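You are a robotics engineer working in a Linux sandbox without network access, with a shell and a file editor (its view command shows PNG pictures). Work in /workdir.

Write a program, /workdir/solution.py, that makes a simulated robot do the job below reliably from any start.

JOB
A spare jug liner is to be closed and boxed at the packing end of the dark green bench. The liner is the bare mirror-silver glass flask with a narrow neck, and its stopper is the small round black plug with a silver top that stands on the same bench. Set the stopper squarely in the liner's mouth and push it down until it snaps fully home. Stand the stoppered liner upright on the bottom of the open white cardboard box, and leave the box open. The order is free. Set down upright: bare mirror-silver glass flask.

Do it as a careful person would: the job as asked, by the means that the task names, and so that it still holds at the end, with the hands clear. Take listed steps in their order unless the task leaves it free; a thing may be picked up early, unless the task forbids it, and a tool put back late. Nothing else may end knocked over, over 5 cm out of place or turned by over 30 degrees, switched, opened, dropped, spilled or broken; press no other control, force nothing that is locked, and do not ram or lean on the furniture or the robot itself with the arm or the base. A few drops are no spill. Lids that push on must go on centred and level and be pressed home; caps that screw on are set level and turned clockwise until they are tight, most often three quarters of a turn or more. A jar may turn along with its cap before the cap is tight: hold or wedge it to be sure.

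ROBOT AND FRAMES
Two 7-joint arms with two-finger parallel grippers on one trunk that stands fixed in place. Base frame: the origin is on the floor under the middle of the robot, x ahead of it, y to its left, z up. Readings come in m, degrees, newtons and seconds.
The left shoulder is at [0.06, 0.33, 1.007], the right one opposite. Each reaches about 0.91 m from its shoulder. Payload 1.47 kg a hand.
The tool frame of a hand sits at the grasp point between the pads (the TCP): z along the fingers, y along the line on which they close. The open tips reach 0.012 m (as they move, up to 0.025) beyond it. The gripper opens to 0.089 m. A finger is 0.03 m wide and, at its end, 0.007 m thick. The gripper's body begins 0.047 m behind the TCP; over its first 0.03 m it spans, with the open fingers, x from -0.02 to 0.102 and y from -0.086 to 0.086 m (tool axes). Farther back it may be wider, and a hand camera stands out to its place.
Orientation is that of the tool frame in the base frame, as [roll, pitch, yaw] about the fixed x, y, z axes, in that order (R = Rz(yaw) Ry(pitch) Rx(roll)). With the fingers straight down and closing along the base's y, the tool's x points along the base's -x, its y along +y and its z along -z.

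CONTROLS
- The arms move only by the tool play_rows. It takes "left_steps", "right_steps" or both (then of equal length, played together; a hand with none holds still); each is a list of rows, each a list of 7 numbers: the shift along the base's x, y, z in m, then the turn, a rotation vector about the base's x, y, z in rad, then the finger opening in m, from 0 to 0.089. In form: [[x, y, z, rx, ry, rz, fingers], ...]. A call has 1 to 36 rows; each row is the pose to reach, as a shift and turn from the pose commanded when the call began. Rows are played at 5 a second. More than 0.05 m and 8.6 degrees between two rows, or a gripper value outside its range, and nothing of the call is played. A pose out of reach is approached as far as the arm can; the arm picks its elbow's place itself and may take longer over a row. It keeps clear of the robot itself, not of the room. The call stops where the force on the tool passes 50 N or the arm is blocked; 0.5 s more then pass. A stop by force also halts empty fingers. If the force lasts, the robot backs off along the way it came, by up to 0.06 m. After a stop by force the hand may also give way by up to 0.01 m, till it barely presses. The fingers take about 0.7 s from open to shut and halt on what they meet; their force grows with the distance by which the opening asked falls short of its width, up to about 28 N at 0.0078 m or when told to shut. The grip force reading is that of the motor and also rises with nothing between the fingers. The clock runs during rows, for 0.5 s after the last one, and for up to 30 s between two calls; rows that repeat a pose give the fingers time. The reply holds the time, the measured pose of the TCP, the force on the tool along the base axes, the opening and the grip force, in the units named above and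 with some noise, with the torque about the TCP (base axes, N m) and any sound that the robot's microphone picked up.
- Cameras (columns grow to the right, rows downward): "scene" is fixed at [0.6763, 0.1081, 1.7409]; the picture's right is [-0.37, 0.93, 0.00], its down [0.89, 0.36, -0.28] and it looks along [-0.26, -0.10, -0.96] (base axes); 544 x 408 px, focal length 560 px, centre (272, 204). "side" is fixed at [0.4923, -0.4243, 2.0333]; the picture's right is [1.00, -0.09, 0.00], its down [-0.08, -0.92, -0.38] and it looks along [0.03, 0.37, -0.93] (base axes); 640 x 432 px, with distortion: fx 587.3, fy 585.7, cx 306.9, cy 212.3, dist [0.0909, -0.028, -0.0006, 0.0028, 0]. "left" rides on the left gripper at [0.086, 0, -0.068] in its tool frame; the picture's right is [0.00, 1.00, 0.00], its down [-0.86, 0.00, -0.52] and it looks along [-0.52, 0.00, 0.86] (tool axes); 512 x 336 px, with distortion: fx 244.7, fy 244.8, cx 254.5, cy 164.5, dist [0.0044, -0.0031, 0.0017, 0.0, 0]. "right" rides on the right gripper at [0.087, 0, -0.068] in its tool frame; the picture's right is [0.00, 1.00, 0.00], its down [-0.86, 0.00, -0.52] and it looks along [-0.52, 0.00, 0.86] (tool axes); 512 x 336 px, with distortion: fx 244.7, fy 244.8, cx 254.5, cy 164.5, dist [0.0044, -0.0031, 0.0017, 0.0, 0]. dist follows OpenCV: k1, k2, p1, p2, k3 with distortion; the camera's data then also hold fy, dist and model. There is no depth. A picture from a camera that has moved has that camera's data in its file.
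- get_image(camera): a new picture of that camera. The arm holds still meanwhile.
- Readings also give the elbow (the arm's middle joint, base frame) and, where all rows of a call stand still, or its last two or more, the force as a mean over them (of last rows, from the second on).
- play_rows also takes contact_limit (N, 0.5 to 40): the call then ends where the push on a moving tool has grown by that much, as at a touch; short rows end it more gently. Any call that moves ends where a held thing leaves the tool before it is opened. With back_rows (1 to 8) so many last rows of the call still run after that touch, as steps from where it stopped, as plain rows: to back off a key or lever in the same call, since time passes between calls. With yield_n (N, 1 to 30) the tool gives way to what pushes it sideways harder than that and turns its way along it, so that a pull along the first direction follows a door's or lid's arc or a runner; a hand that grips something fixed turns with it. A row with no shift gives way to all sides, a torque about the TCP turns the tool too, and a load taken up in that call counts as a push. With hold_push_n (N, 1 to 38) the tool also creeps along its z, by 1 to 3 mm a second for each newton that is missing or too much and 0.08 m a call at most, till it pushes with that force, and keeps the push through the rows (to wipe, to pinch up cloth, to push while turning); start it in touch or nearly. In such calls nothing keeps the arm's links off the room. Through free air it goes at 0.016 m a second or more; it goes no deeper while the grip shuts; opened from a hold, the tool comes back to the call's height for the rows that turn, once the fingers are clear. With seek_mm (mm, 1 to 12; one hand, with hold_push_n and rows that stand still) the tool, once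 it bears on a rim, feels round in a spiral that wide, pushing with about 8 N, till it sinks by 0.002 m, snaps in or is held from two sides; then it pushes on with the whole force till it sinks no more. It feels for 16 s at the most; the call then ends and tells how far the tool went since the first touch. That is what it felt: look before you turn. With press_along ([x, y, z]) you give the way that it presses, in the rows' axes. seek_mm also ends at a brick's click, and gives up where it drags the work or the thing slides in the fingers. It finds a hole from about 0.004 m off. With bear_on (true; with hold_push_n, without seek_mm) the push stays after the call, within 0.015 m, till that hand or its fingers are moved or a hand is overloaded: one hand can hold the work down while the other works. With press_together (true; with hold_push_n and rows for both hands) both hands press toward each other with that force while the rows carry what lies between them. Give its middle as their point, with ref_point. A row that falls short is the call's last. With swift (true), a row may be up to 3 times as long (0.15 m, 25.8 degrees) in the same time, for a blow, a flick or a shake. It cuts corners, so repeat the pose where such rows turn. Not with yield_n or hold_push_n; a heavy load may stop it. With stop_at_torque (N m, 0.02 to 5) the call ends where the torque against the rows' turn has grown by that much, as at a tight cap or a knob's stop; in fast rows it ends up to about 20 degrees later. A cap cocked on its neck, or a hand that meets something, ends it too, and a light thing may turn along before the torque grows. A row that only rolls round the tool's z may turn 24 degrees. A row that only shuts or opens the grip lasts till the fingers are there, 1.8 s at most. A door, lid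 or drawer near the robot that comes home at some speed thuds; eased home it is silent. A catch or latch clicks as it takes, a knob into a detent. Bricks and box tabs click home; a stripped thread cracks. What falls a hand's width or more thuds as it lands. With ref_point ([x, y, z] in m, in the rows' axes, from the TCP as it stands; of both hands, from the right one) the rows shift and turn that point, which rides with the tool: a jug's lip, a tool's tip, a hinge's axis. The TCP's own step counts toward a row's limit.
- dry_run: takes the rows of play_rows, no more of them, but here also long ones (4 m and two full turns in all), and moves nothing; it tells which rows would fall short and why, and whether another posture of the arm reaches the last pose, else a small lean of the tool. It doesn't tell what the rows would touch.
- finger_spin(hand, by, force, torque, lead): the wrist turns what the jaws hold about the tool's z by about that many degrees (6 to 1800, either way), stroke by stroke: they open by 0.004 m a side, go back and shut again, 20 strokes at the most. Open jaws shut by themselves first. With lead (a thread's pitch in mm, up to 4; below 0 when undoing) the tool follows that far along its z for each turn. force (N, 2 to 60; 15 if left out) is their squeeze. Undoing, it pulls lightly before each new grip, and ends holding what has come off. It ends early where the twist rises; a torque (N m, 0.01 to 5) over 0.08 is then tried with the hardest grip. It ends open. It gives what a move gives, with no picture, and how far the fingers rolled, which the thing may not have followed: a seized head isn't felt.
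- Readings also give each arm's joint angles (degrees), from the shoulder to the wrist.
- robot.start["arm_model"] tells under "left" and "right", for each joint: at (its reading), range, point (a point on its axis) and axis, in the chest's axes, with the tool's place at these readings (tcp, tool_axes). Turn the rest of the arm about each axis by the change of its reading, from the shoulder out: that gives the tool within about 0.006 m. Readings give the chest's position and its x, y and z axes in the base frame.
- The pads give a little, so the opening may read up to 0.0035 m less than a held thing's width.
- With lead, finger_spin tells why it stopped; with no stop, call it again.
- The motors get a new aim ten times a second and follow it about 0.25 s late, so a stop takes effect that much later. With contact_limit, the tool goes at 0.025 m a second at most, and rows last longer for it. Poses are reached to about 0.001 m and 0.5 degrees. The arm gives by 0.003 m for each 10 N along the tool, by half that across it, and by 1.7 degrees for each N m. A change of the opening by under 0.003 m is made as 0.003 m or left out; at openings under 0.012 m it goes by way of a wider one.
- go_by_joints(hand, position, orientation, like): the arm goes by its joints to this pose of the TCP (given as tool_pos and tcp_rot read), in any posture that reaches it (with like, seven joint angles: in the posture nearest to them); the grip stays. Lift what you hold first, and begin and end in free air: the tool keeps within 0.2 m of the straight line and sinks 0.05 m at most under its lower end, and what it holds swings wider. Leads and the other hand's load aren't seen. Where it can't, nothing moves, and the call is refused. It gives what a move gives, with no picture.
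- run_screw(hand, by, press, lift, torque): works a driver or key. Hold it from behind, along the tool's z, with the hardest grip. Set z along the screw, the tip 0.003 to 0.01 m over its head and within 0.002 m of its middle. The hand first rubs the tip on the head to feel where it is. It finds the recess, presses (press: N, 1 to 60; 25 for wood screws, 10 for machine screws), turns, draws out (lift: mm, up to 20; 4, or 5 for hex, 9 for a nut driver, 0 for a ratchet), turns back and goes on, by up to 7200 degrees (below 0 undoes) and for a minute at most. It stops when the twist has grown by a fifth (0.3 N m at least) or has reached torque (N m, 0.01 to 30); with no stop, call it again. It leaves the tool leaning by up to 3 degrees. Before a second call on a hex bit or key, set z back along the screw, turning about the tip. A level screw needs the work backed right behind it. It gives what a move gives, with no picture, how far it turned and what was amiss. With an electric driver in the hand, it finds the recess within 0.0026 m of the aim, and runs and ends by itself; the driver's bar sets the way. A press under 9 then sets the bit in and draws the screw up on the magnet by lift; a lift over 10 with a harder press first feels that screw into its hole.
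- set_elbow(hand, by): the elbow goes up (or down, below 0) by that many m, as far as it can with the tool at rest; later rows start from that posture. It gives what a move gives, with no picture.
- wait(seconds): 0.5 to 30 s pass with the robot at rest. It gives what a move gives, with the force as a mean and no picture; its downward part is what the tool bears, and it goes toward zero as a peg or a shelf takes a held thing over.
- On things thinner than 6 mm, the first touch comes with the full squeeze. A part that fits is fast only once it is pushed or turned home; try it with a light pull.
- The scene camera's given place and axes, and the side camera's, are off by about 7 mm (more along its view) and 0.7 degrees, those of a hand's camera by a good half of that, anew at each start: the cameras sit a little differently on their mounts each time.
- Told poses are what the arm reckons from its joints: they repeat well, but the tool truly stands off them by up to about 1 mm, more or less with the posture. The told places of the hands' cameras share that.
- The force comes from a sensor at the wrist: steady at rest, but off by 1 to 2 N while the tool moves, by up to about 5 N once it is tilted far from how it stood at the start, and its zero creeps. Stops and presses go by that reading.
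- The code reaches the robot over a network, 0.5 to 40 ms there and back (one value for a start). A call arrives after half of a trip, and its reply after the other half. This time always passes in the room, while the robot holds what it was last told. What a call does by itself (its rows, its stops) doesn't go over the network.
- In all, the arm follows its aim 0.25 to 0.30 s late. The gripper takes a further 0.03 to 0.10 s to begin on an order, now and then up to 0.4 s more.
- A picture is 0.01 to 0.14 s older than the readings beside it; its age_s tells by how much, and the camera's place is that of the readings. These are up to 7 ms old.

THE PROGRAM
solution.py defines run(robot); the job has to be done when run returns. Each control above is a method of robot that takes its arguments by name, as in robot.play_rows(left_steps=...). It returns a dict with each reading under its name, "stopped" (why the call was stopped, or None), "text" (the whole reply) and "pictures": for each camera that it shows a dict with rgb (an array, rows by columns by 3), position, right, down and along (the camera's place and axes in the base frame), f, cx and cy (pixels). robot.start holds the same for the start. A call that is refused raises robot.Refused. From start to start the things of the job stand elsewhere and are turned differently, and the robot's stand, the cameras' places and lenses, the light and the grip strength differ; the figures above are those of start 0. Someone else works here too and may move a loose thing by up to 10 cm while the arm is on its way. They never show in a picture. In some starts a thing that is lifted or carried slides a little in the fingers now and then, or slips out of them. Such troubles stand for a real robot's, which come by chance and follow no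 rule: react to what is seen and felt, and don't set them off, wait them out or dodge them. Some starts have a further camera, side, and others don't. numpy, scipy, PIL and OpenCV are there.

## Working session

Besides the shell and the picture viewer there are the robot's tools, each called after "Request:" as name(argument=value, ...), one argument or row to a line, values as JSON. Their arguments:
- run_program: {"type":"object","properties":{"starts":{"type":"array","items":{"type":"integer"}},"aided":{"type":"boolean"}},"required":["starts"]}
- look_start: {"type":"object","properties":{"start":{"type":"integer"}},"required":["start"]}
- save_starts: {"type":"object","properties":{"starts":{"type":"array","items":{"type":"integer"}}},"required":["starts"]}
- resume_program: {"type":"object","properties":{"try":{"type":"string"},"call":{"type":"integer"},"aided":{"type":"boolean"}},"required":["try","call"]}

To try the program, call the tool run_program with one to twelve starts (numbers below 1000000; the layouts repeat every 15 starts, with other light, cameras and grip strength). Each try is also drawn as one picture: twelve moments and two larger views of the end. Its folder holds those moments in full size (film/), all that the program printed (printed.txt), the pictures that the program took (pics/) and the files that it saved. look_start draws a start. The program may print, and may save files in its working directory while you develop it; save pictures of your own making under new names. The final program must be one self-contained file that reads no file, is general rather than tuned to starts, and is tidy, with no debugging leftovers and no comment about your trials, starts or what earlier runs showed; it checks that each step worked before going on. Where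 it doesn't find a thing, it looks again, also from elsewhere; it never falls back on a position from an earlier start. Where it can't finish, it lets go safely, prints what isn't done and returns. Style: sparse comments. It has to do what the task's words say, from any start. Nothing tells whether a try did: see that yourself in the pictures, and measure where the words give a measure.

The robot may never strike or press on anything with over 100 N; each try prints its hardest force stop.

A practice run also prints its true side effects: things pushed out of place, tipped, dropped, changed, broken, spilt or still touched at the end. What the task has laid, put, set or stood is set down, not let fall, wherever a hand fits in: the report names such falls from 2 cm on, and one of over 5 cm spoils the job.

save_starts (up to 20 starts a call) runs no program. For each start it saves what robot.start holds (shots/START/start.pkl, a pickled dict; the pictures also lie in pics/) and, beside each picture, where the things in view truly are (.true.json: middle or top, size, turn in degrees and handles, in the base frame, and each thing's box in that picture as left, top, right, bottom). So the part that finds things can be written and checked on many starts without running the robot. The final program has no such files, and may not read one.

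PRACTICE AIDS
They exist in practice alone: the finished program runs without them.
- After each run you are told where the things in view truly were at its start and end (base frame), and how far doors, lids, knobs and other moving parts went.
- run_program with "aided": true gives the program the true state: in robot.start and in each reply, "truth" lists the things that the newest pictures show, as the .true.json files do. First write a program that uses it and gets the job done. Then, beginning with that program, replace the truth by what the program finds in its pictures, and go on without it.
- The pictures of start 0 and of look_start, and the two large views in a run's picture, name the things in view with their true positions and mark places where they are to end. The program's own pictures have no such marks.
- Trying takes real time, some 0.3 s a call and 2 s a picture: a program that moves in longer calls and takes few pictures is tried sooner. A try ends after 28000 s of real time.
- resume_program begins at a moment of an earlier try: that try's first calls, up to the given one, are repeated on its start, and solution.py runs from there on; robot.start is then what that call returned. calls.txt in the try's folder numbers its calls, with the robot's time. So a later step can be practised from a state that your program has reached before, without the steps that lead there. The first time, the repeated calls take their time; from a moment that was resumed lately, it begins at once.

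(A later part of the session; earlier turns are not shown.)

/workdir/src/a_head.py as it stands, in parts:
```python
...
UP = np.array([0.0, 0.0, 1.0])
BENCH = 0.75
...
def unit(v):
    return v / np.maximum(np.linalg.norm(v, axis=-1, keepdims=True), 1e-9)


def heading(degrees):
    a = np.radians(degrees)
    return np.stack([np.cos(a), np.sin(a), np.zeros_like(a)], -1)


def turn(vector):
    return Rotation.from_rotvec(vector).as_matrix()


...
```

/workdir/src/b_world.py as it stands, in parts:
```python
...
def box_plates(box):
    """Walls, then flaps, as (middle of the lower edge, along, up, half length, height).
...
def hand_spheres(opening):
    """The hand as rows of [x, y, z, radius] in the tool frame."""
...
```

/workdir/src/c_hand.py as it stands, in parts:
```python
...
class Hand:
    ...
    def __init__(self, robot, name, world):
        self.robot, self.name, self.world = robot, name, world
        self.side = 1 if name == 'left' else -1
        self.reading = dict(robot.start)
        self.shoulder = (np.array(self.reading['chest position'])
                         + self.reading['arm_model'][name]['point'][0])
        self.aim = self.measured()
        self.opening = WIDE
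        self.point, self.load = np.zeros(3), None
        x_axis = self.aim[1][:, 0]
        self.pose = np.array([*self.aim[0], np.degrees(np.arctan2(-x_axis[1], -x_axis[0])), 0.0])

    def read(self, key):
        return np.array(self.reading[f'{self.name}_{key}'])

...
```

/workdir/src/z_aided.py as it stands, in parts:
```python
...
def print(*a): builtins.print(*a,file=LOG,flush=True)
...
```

View /workdir/dev/m1.png

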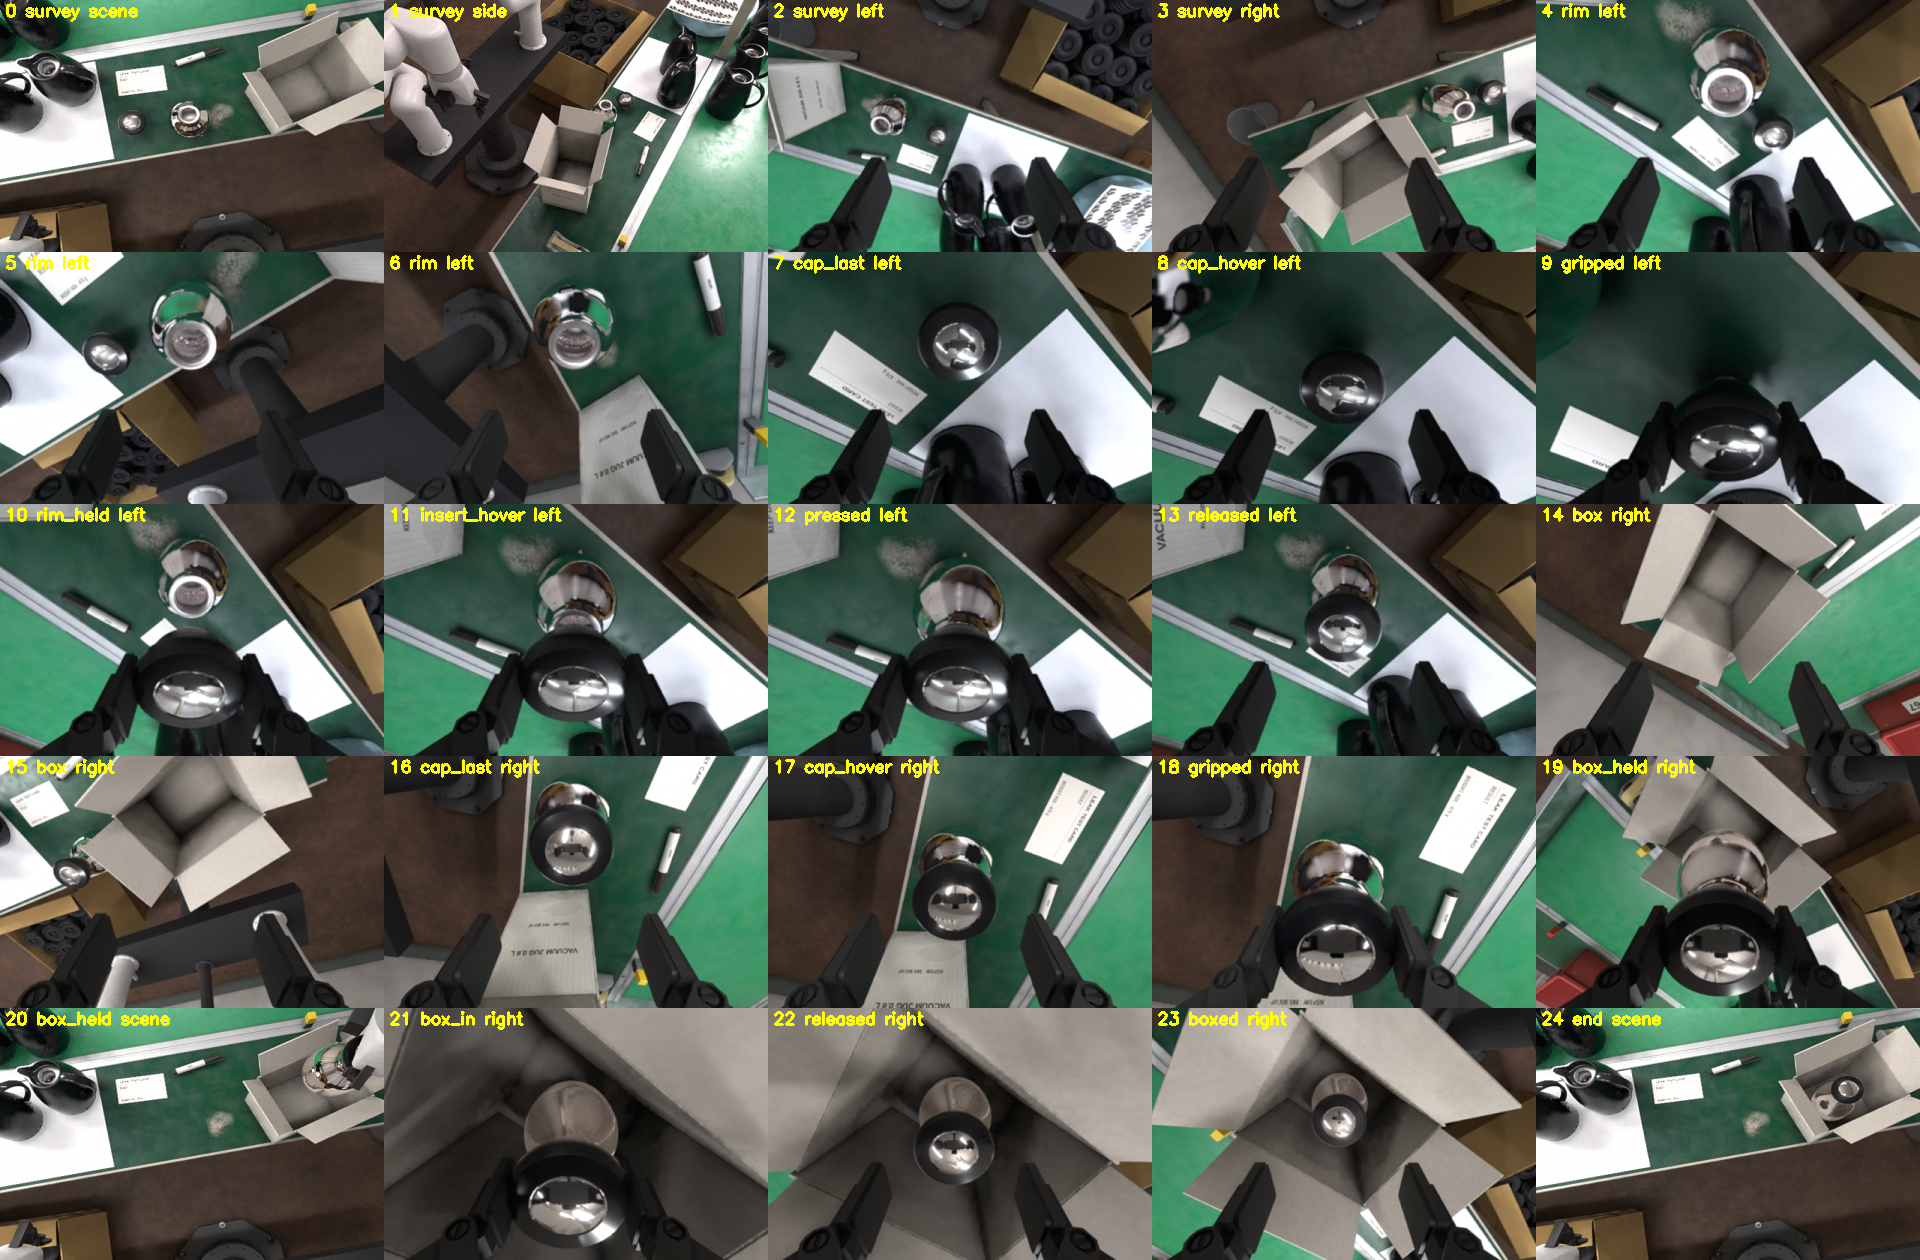

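```bash
cd /workdir; cat > src/e_see.py <<'E'
# ---------------------------------------------------------------- pictures

class View:
    """A picture with its camera. `mount` is that camera's estimated [shift, turn] on its mount."""

    def __init__(self, picture, mount):
        self.picture, self.mount = picture, mount
        self.position = np.array(picture['position'])
        self.axes = np.column_stack([picture['right'], picture['down'], picture['along']])
        rgb = cv2.GaussianBlur(np.asarray(picture['rgb'], np.float32), (0, 0), 0.7)
        self.image = rgb / np.percentile(rgb, 90)
        self.valid = np.zeros(rgb.shape[:2], np.float32)
        self.valid[3:-3, 3:-3] = 1

    def project(self, points, mount=None):
        mount = self.mount if mount is None else mount
        local = ((points - self.position) @ self.axes - mount[:3]) @ turn(mount[3:])
        x, y = np.moveaxis(np.clip(local[..., :2] / np.maximum(local[..., 2:], 1e-3), -1.4, 1.4), -1, 0)
        lens = self.picture
        k1, k2, p1, p2, k3 = lens.get('dist', np.zeros(5))
        r2 = x * x + y * y
        gain = 1 + r2 * (k1 + r2 * (k2 + r2 * k3))
        return np.stack([lens['cx'] + lens['f'] * (x * gain + 2 * p1 * x * y + p2 * (r2 + 2 * x * x)),
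                         lens['cy'] + lens.get('fy', lens['f']) * (y * gain + 2 * p2 * x * y + p1 * (r2 + 2 * y * y))], -1)

    def blind(self, centres, radii):
        """Leave out what these spheres hide."""
        depths = (centres - self.position) @ self.axes[:, 2]
        for centre, radius, depth in zip(centres, radii, depths):
            if depth > radius + 0.005:
                hull = cv2.convexHull(self.project(centre + radius * BALL).astype(np.int32))
                cv2.fillConvexPoly(self.valid, hull, 0)

    def sample(self, pixels, image=None):
        flat = np.atleast_2d(pixels.reshape(-1, *pixels.shape[-2:])).astype(np.float32)
        values = cv2.remap(self.image if image is None else image, flat, None, cv2.INTER_LINEAR,
                           borderMode=cv2.BORDER_REPLICATE)
        return values.reshape(*pixels.shape[:-1], *values.shape[2:])

    def sees(self, pixels):
        return self.sample(pixels, self.valid) > 0.99

    def edges(self, pixels, normals, polarity, reach):
        """The offset along each normal of the best edge within reach, and its contrast."""
        offsets = np.arange(-np.ceil(reach) - 1.5, np.ceil(reach) + 1.6, 0.5)
        line = pixels[:, None] + offsets[:, None] * normals[:, None]
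        tangents = normals[:, None, ::-1] * [1, -1]
        profile = np.mean([self.sample(line + k * tangents) for k in (-1.5, 0, 1.5)], 0)
        change = profile[:, 4:] - profile[:, :-4]
        level = (profile[:, 4:] + profile[:, :-4]).mean(2) / 2
        grey = change.mean(2)
        plain = np.sqrt(grey ** 2 + 4 * ((change - grey[..., None]) ** 2).mean(2))
        strength = np.where(polarity[:, None] * grey < 0, 0, plain)
        contrast = strength / (level + 0.15)
        inner = offsets[3:-3]
        before, here, after = strength[:, :-2], strength[:, 1:-1], strength[:, 2:]
        merit = np.sqrt(contrast[:, 1:-1]) * np.exp(-0.5 * (inner / reach) ** 2) * ((here >= before) & (here > after))
        best = np.arange(len(pixels)), merit.argmax(1)
        bend = np.minimum(before[best] - 2 * here[best] + after[best], -1e-9)
        offset = inner[best[1]] + np.clip(0.25 * (before[best] - after[best]) / bend, -0.25, 0.25)
        return offset, contrast[:, 1:-1][best] * (merit[best] > 0)


def circles(outline, count=48):
    around = heading(np.arange(count) * 360 / count)
    return np.concatenate([radius * around + height * UP for radius, height in outline])


BALL = circles([(np.cos(a), np.sin(a)) for a in np.radians([-70, -35, 0, 35, 70])], 10)


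class Round:
    """Outlines of a round thing. `place` turns the fitted values into its foot and its axes."""

    def __init__(self, parts, rings, place):
        self.parts, self.rings, self.place = parts, rings, place

    def points(self, values, marks):
        foot, axes = self.place(values)
        return foot + marks @ axes.T

    def outline(self, values, view):
        """Pairs of nearby marks on the visible outlines, and the sign of each edge."""
        pixels = [view.project(self.points(values, circles(part))).astype(np.float32) for part, _ in self.parts]
        hulls = [cv2.convexHull(p, returnPoints=False)[:, 0] for p in pixels]
        first, second, signs = [], [], []
        for index, (part, sign) in enumerate(self.parts):
            marks = circles(part)[hulls[index]]
            ahead = np.roll(marks, -1, 0)
            shown = [all(cv2.pointPolygonTest(pixels[k][hulls[k]], tuple(map(float, p)), True) < -3
                         for k in range(len(hulls)) if k != index and (k < index or len(self.rings) == 0))
                     for p in view.project(self.points(values, (marks + ahead) / 2))]
            first.append(marks[shown])
            second.append(ahead[shown])
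            signs.append(np.full(sum(shown), sign))
        foot, axes = self.place(values)
        for ring, sign in self.rings:
            if unit(view.position - foot - ring[1] * axes[:, 2]) @ axes[:, 2] > 0.3:
                marks = circles([ring])[::-1]
                first.append(marks)
                second.append(np.roll(marks, -1, 0))
                signs.append(np.full(len(marks), sign))
        return np.concatenate(first), np.concatenate(second), np.concatenate(signs)


class Box:
    """Edges of the box. A mark is [plate, along it, up it], in parts of the plate's size."""

    def points(self, values, marks):
        foot, along, up, half, height = (np.array(v)[marks[:, 0].astype(int)] for v in zip(*box_plates(values)))
        return foot + along * (half * marks[:, 1])[:, None] + up * (height * marks[:, 2])[:, None]

    def outline(self, values, view):
        first, second = [], []
        for plate in range(8):
            lines = [((-1, 0), (1, 0), 10), ((1, 0), (1, 1), 8)] if plate < 4 else \
                [((-1, 0), (1, 0), 12), ((-1, 1), (1, 1), 14), ((1, 0), (1, 1), 5), ((-1, 0), (-1, 1), 5)]
            for a, b, count in lines:
                marks = np.linspace((plate, *a), (plate, *b), count + 3)[1:-1]
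                first.append(marks[:-1])
                second.append(marks[1:])
        first, second = np.concatenate(first), np.concatenate(second)
        shown = ~hidden_by_box(self.points(values, (first + second) / 2), view.position, values)
        return first[shown], second[shown], np.zeros(shown.sum())


def hidden_by_box(points, eye, box):
    hidden = np.zeros(points.shape[:-1], bool)
    rays = unit(eye - points)
    for foot, along, up, half, height in box_plates(box):
        normal = np.cross(along, up)
        slope = rays @ normal
        run = (foot - points) @ normal / np.where(np.abs(slope) < 1e-6, 1e-6, slope)
        hit = points + run[..., None] * rays - foot
        hidden |= (run > 0.012) & (np.abs(hit @ along) < half + 0.002) & (np.abs(hit @ up - height / 2) < height / 2 + 0.002)
    return hidden


def match(shape, values, view, reach, mount=None):
    """Marks of the shape with the pixels, normals, offsets and weights of the edges found for them."""
    first, second, signs = shape.outline(values, view)
    a, b = (view.project(shape.points(values, marks), mount) for marks in (first, second))
    keep = view.sees((a + b) / 2) if len(a) else np.zeros(0, bool)
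    if keep.sum() < 3:
        return None
    marks, pixels, normals = ((first + second) / 2)[keep], ((a + b) / 2)[keep], unit(b - a)[keep, ::-1] * [1, -1]
    offsets, contrast = view.edges(pixels, normals, signs[keep], reach)
    return marks, pixels + offsets[:, None] * normals, normals, offsets, np.clip((contrast - 0.04) / 0.12, 0, 1)


def adjust(residuals, start, centre, spread, scale):
    """Robust Gauss-Newton with a Gaussian prior; `residuals` gives pixel errors and their weights."""
    values = start.copy()
    for _ in range(3):
        errors, weights = residuals(values)
        slopes = np.column_stack([(residuals(values + 1e-3 * step)[0] - errors) / 1e-3 for step in np.diag(spread)])
        weights = weights / (1 + (errors / scale) ** 2) ** 2
        normal = slopes.T @ (slopes * weights[:, None]) + np.eye(len(values))
        values -= spread * np.linalg.solve(normal, slopes.T @ (weights * errors) + (values - centre) / spread)
    return values


def fit(shape, values, spread, views, reaches=(8, 5, 3, 2)):
    """Fit the shape to the views; gives its values and the share of its outline that lies on edges."""
    values, spread = np.array(values, float), np.array(spread, float)
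    centre, support = values.copy(), 0.0
    for reach in (*reaches, 0):
        found = [(view, m) for view in views if (m := match(shape, values, view, reach or 2))]
        if sum(len(m[0]) for _, m in found) < 15:
            return values, 0.0
        if reach:
            values = adjust(lambda v: edge_errors([(shape, v, view, m) for view, m in found]),
                            values, centre, spread, reach / 2)
        support = np.concatenate([m[4] * (np.abs(m[3]) < 1.3) for _, m in found]).mean()
    return values, support


def edge_errors(matches, mount=None):
    errors = [np.sum((view.project(shape.points(values, m[0]), mount) - m[1]) * m[2], 1)
              for shape, values, view, m in matches]
    return np.concatenate(errors), np.concatenate([m[4] for *_, m in matches])


def calibrate(shape, places, views):
    """Find the mount of the camera whose views show the shape; `places` are its fits in each view."""
    found = [(view, m) for view, place in zip(views, places) if (m := match(shape, place, view, 2))]
    mount = views[0].mount
    values = np.array([*np.mean(places, 0)[:2], *mount])
    centre, spread = np.array([*values[:2], *np.zeros(6)]), np.array([0.05] * 2 + [0.001] * 3 + [0.002] * 3)
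    for scale in (30, 5, 1.5, 1):
        values = adjust(lambda v: edge_errors([(shape, [*v[:2], 0], view, m) for view, m in found], v[2:]),
                        values, centre, spread, scale)
    return values[:2], values[2:]


RIM = [(0.0225, 0.146), (0.0225, 0.149), (0.0215, 0.1505)]
CAP = [(0.035, 0.04), (0.035, 0.047), (0.033, 0.0505), (0.029, 0.0525), (0.0205, 0.054), (0.01, 0.055)]
COLLAR = [(0.028, 0.04), (0.0275, 0.024), (0.026, 0.021)]
PLUG = [(0.0158, 0.021), (0.0158, 0.003), (0.014, 0.0)]
DOME = (0.0205, 0.054)


def standing(level):
    return lambda v: (np.array([v[0], v[1], level + v[2]]), np.eye(3))


def rim_shape():
    return Round([(RIM, -1)], [], standing(BENCH))


def stopper_shape(place):
    return Round([(CAP, 0), (COLLAR, 0), (PLUG, 0)], [(DOME, 0)], place)


E
cat > dev/ds.py <<'E'
import sys,pickle,glob,time; sys.path.insert(0,'/workdir')
src=''.join(open(f'/workdir/src/{n}.py').read() for n in ['a_head','b_world','c_hand','d_plan','e_see','f_find'] if glob.glob(f'/workdir/src/{n}.py'))
exec(compile(src,'src','exec'))
np.set_printoptions(precision=2,suppress=True,linewidth=200)
RUNS=sorted(glob.glob('/workdir/runs/008_*')+glob.glob('/workdir/runs/007_start[012]'),key=lambda s:int(s.split('start')[-1]))
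def tool(e):
    h=e['cam']; s=e['state']; return np.array(s[h+'_tool_pos']),Rotation.from_euler('xyz',s[h+'_tcp_rot'],degrees=True).as_matrix()
def mkview(e,mount,load=None):
    v=View(e['pic'],mount)
    if e['cam'] in('left','right'):
        p,R=tool(e); sp=hand_spheres(e['state'][e['cam']+'_opening']); sp=sp[(np.abs(sp[:,1])>0.03)&(sp[:,3]<0.014)]
        if load is not None: sp=np.vstack([sp,load])
        v.blind(p+sp[:,:3]@R.T,sp[:,3]+0.004)
    return v
def draw(view,shape,values,sc=3,crop=None):
    im=np.clip(view.image[:,:,::-1],0,1)**0.7*255*(0.6+0.4*view.valid[...,None]); im=cv2.resize(im.astype(np.uint8),None,fx=sc,fy=sc,interpolation=cv2.INTER_CUBIC)
    m=match(shape,values,view,2)
    if m:
        px=m[1]-m[3][:,None]*m[2]
        for p,q,w in zip(px,m[1],m[4]):
            cv2.circle(im,tuple(((p+.5)*sc-.5).round().astype(int).tolist()),1,(0,0,255),-1)
            if w>.3: cv2.circle(im,tuple(((q+.5)*sc-.5).round().astype(int).tolist()),1,(0,255,255),-1)
        if crop:
            c=((px.min(0)+px.max(0))/2*sc); im=cv2.getRectSubPix(im,(crop,crop),(float(c[0]),float(c[1])))
    return im
def sheet(ims,n,name='/workdir/dev/m1.png'):
    H=max(i.shape[0] for i in ims);W=max(i.shape[1] for i in ims); out=np.zeros((H*((len(ims)+n-1)//n),W*n,3),np.uint8)
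    for k,i in enumerate(ims): out[k//n*H:k//n*H+i.shape[0],k%n*W:k%n*W+i.shape[1]]=i
    cv2.imwrite(name,out)
E
cat > dev/t1.py <<'E'
from ds import *
ims=[]
for r in RUNS:
    P=pickle.load(open(r+'/pics.pkl','rb')); mount=np.zeros(6)
    es=[e for e in P if e['tag']=='rim']; T=np.array(es[0]['truth']['bare glass liner']['centre'][:2]); sh=rim_shape()
    vs=[mkview(e,mount) for e in es]; fs=[fit(sh,[*T,0],[.01,.01,.005],[v]) for v in vs]
    xy,m=calibrate(sh,[f[0] for f in fs],vs); mount[:]=m
    out=[r[-7:],'raw',*[np.array([*(f[0][:2]-T),f[0][2]])*1000 for f in fs],'sup',np.array([f[1] for f in fs]),'cal',(xy-T)*1000,m[:3]*1000,np.degrees(m[3:])]
    print(*out); out=[]
    for tag in('cap_last','cap_hover','gripped'):
        e=[e for e in P if e['tag']==tag][0]; S=np.array(e['truth']['jug stopper']['centre'][:2]); v=mkview(e,mount); s2=stopper_shape(standing(BENCH))
        f=fit(s2,[*S,0],[.01,.01,.005],[v]); out+=[tag,np.array([*(f[0][:2]-S),f[0][2]])*1000,round(f[1],2)]
        if r in RUNS[:4]: ims.append(draw(v,s2,f[0],{'cap_last':3.5,'cap_hover':3,'gripped':2}[tag],400))
    e=[e for e in P if e['tag']=='rim_held'][0]; v=mkview(e,mount); f=fit(sh,[*T,0],[.01,.01,.005],[v])
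    if r in RUNS[:4]: ims.append(draw(v,sh,f[0],5,400))
    print('      ',*out,'held',np.array([*(f[0][:2]-T),f[0][2]])*1000,round(f[1],2))
sheet(ims,4)
E
cd dev; time python3 t1.py
```

```text
_start0 raw [ 3.81 -0.67  2.85] [-0.29  2.8   3.36] [-2.83 -0.42  2.91] sup [0.78 0.86 0.74] cal [0.18 0.03] [ 2.28 -2.8   0.94] [0.1  0.08 0.01]
       cap_last [-0.29 -1.12 -4.06] 0.79 cap_hover [-0.33 -0.72 -3.68] 0.81 gripped [-0.51 -0.16  0.41] 0.25 held [0.65 0.97 1.37] 0.8
_start1 raw [-1.03 -3.85  6.58] [ 4.28 -0.07  7.08] [-1.3   3.76  5.42] sup [0.78 0.81 0.8 ] cal [-0.11 -0.19] [ 2.53 -0.46  3.97] [0.   0.1  0.02]
       cap_last [ 0.52 -0.14 -3.25] 0.58 cap_hover [ 1.38  0.94 -4.08] 0.66 gripped [ 0.34  0.2  -1.28] 0.56 held [-0.22 -1.52  4.  ] 0.85
_start2 raw [-0.88 -4.37 -1.41] [4.92 1.06 0.31] [-2.23  4.39 -1.78] sup [1.   1.   0.96] cal [0.02 0.14] [3.33 2.63 0.69] [-0.11  0.13  0.02]
       cap_last [ 0.79  0.4  -4.83] 0.75 cap_hover [ 2.66  1.37 -6.31] 0.65 gripped [-1.77  0.26  1.5 ] 0.26 held [ 0.03 -0.13 -0.32] 1.0
_start3 raw [ 0.21 -0.27  0.54] [0.17 0.04 1.54] [-0.76  0.96  0.68] sup [0.92 0.83 0.76] cal [-0.33  0.09] [ 0.47 -0.25  0.98] [0.01 0.01 0.  ]
       cap_last [ 1.25  1.8  -6.92] 0.73 cap_hover [ 2.43  2.17 -6.68] 0.75 gripped [-0.67  0.19  1.07] 0.24 held [-0.21  0.3  -0.21] 0.92
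_start4 raw [-1.57 -3.01 12.24] [ 3.02  0.5  11.38] [-0.34  4.47 12.88] sup [0.86 0.82 0.68] cal [-0.78  0.76] [ 2.1  -2.7   5.21] [0.1  0.08 0.01]
       cap_last [ 0.32 -0.61 -1.06] 0.63 cap_hover [0.21 0.39 1.23] 0.67 gripped [-2.73 -1.08  2.21] 0.55 held [-2.37 -0.74  6.34] 0.82
_start5 raw [ 1.99 -3.52  2.21] [-0.47  2.16  8.47] [2.26 3.47 4.32] sup [0.9  0.99 1.  ] cal [1.36 0.35] [ 1.99 -2.88  2.3 ] [0.13 0.1  0.02]
       cap_last [ 4.58 -1.7  -4.41] 0.83 cap_hover [ 3.67 -1.94 -2.43] 0.62 gripped [ 2.37 -0.71 -1.49] 0.73 held [ 3.87 -1.44 -0.69] 0.87
_start6 raw [-1.52 -6.6   8.31] [ 5.96 -1.26  6.45] [-1.74  6.16  9.04] sup [0.96 0.86 0.8 ] cal [ 0.15 -0.47] [2.4  1.16 6.39] [-0.05  0.09  0.02]
       cap_last [ 0.1  -1.34  0.19] 0.74 cap_hover [ 1.7  -0.63 -0.88] 0.71 gripped [-1.03 -1.96  0.14] 0.57 held [-0.6  -1.96  4.16] 0.96
_start7 raw [ 3.07 -4.3  -2.18] [1.08 1.22 1.27] [-2.91  0.19  0.74] sup [0.94 0.82 0.84] cal [-0.44 -1.87] [ 2.87 -1.   -0.88] [ 0.02  0.11 -0.01]
       cap_last [ 3.6  -0.44 -6.51] 0.7 cap_hover [ 3.3   0.67 -3.68] 0.73 gripped [-3.23 -1.42  1.24] 0.51 held [ 2.04 -0.7  -0.16] 0.92
_start8 raw [-3.51  2.37  1.82] [-0.92 -3.7   2.66] [ 3.62 -0.17  2.74] sup [0.95 0.9  0.9 ] cal [-0.16  0.26] [-3.46 -0.34  1.9 ] [ 0.   -0.13 -0.02]
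       cap_last [ 0.29  0.73 -4.19] 0.7 cap_hover [ 1.62  1.41 -4.77] 0.74 gripped [-3.45 -0.26  2.56] 0.23 held [0.13 0.29 0.23] 1.0
_start9 raw [-1.96 -1.33  3.96] [ 1.23 -1.69  5.42] [0.66 3.71 3.39] sup [0.96 0.99 0.72] cal [-0.16  0.17] [-0.26  0.6   2.77] [-0.06 -0.   -0.01]
       cap_last [ 1.26  0.18 -3.94] 0.65 cap_hover [ 2.27  0.14 -5.6 ] 0.71 gripped [ 1.48  1.34 -3.96] 0.57 held [-0.68 -0.38  1.24] 0.94
start10 raw [-3.13 -0.69  3.24] [ 4.14 -3.25  5.63] [3.27 3.28 4.64] sup [0.96 0.88 0.78] cal [ 0.61 -0.05] [-1.14  1.26  4.38] [-0.06 -0.04 -0.  ]
       cap_last [ 0.54  1.04 -3.42] 0.69 cap_hover [ 2.86  1.09 -3.89] 0.72 gripped [-0.66 -0.92 -2.23] 0.54 held [-0.06 -1.01  1.28] 0.92
start11 raw [-0.09  2.62 -1.95] [-1.08 -1.77 -1.19] [ 1.73 -0.85 -3.42] sup [1.   0.97 0.98] cal [0.29 0.27] [-2.03  0.63 -0.85] [-0.03 -0.08 -0.02]
       cap_last [ 1.77  0.91 -5.19] 0.69 cap_hover [ 3.18  1.41 -6.64] 0.63 gripped [-2.47  0.36  1.5 ] 0.26 held [ 0.51  0.41 -0.91] 1.0
start12 raw [-1.41 -4.17  7.33] [ 5.03 -1.28  8.04] [1.1  6.7  7.95] sup [0.94 0.88 0.6 ] cal [-0.13  0.31] [1.84 0.27 5.32] [-0.01  0.07 -0.01]
       cap_last [-0.34 -0.09  0.11] 0.78 cap_hover [-0.2  -0.03 -1.64] 0.84 gripped [ 0.46  0.05 -1.52] 0.61 held [-0.06 -0.62  2.92] 0.92
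real	0m6.442s
user	0m5.529s
sys	0m1.063s
```

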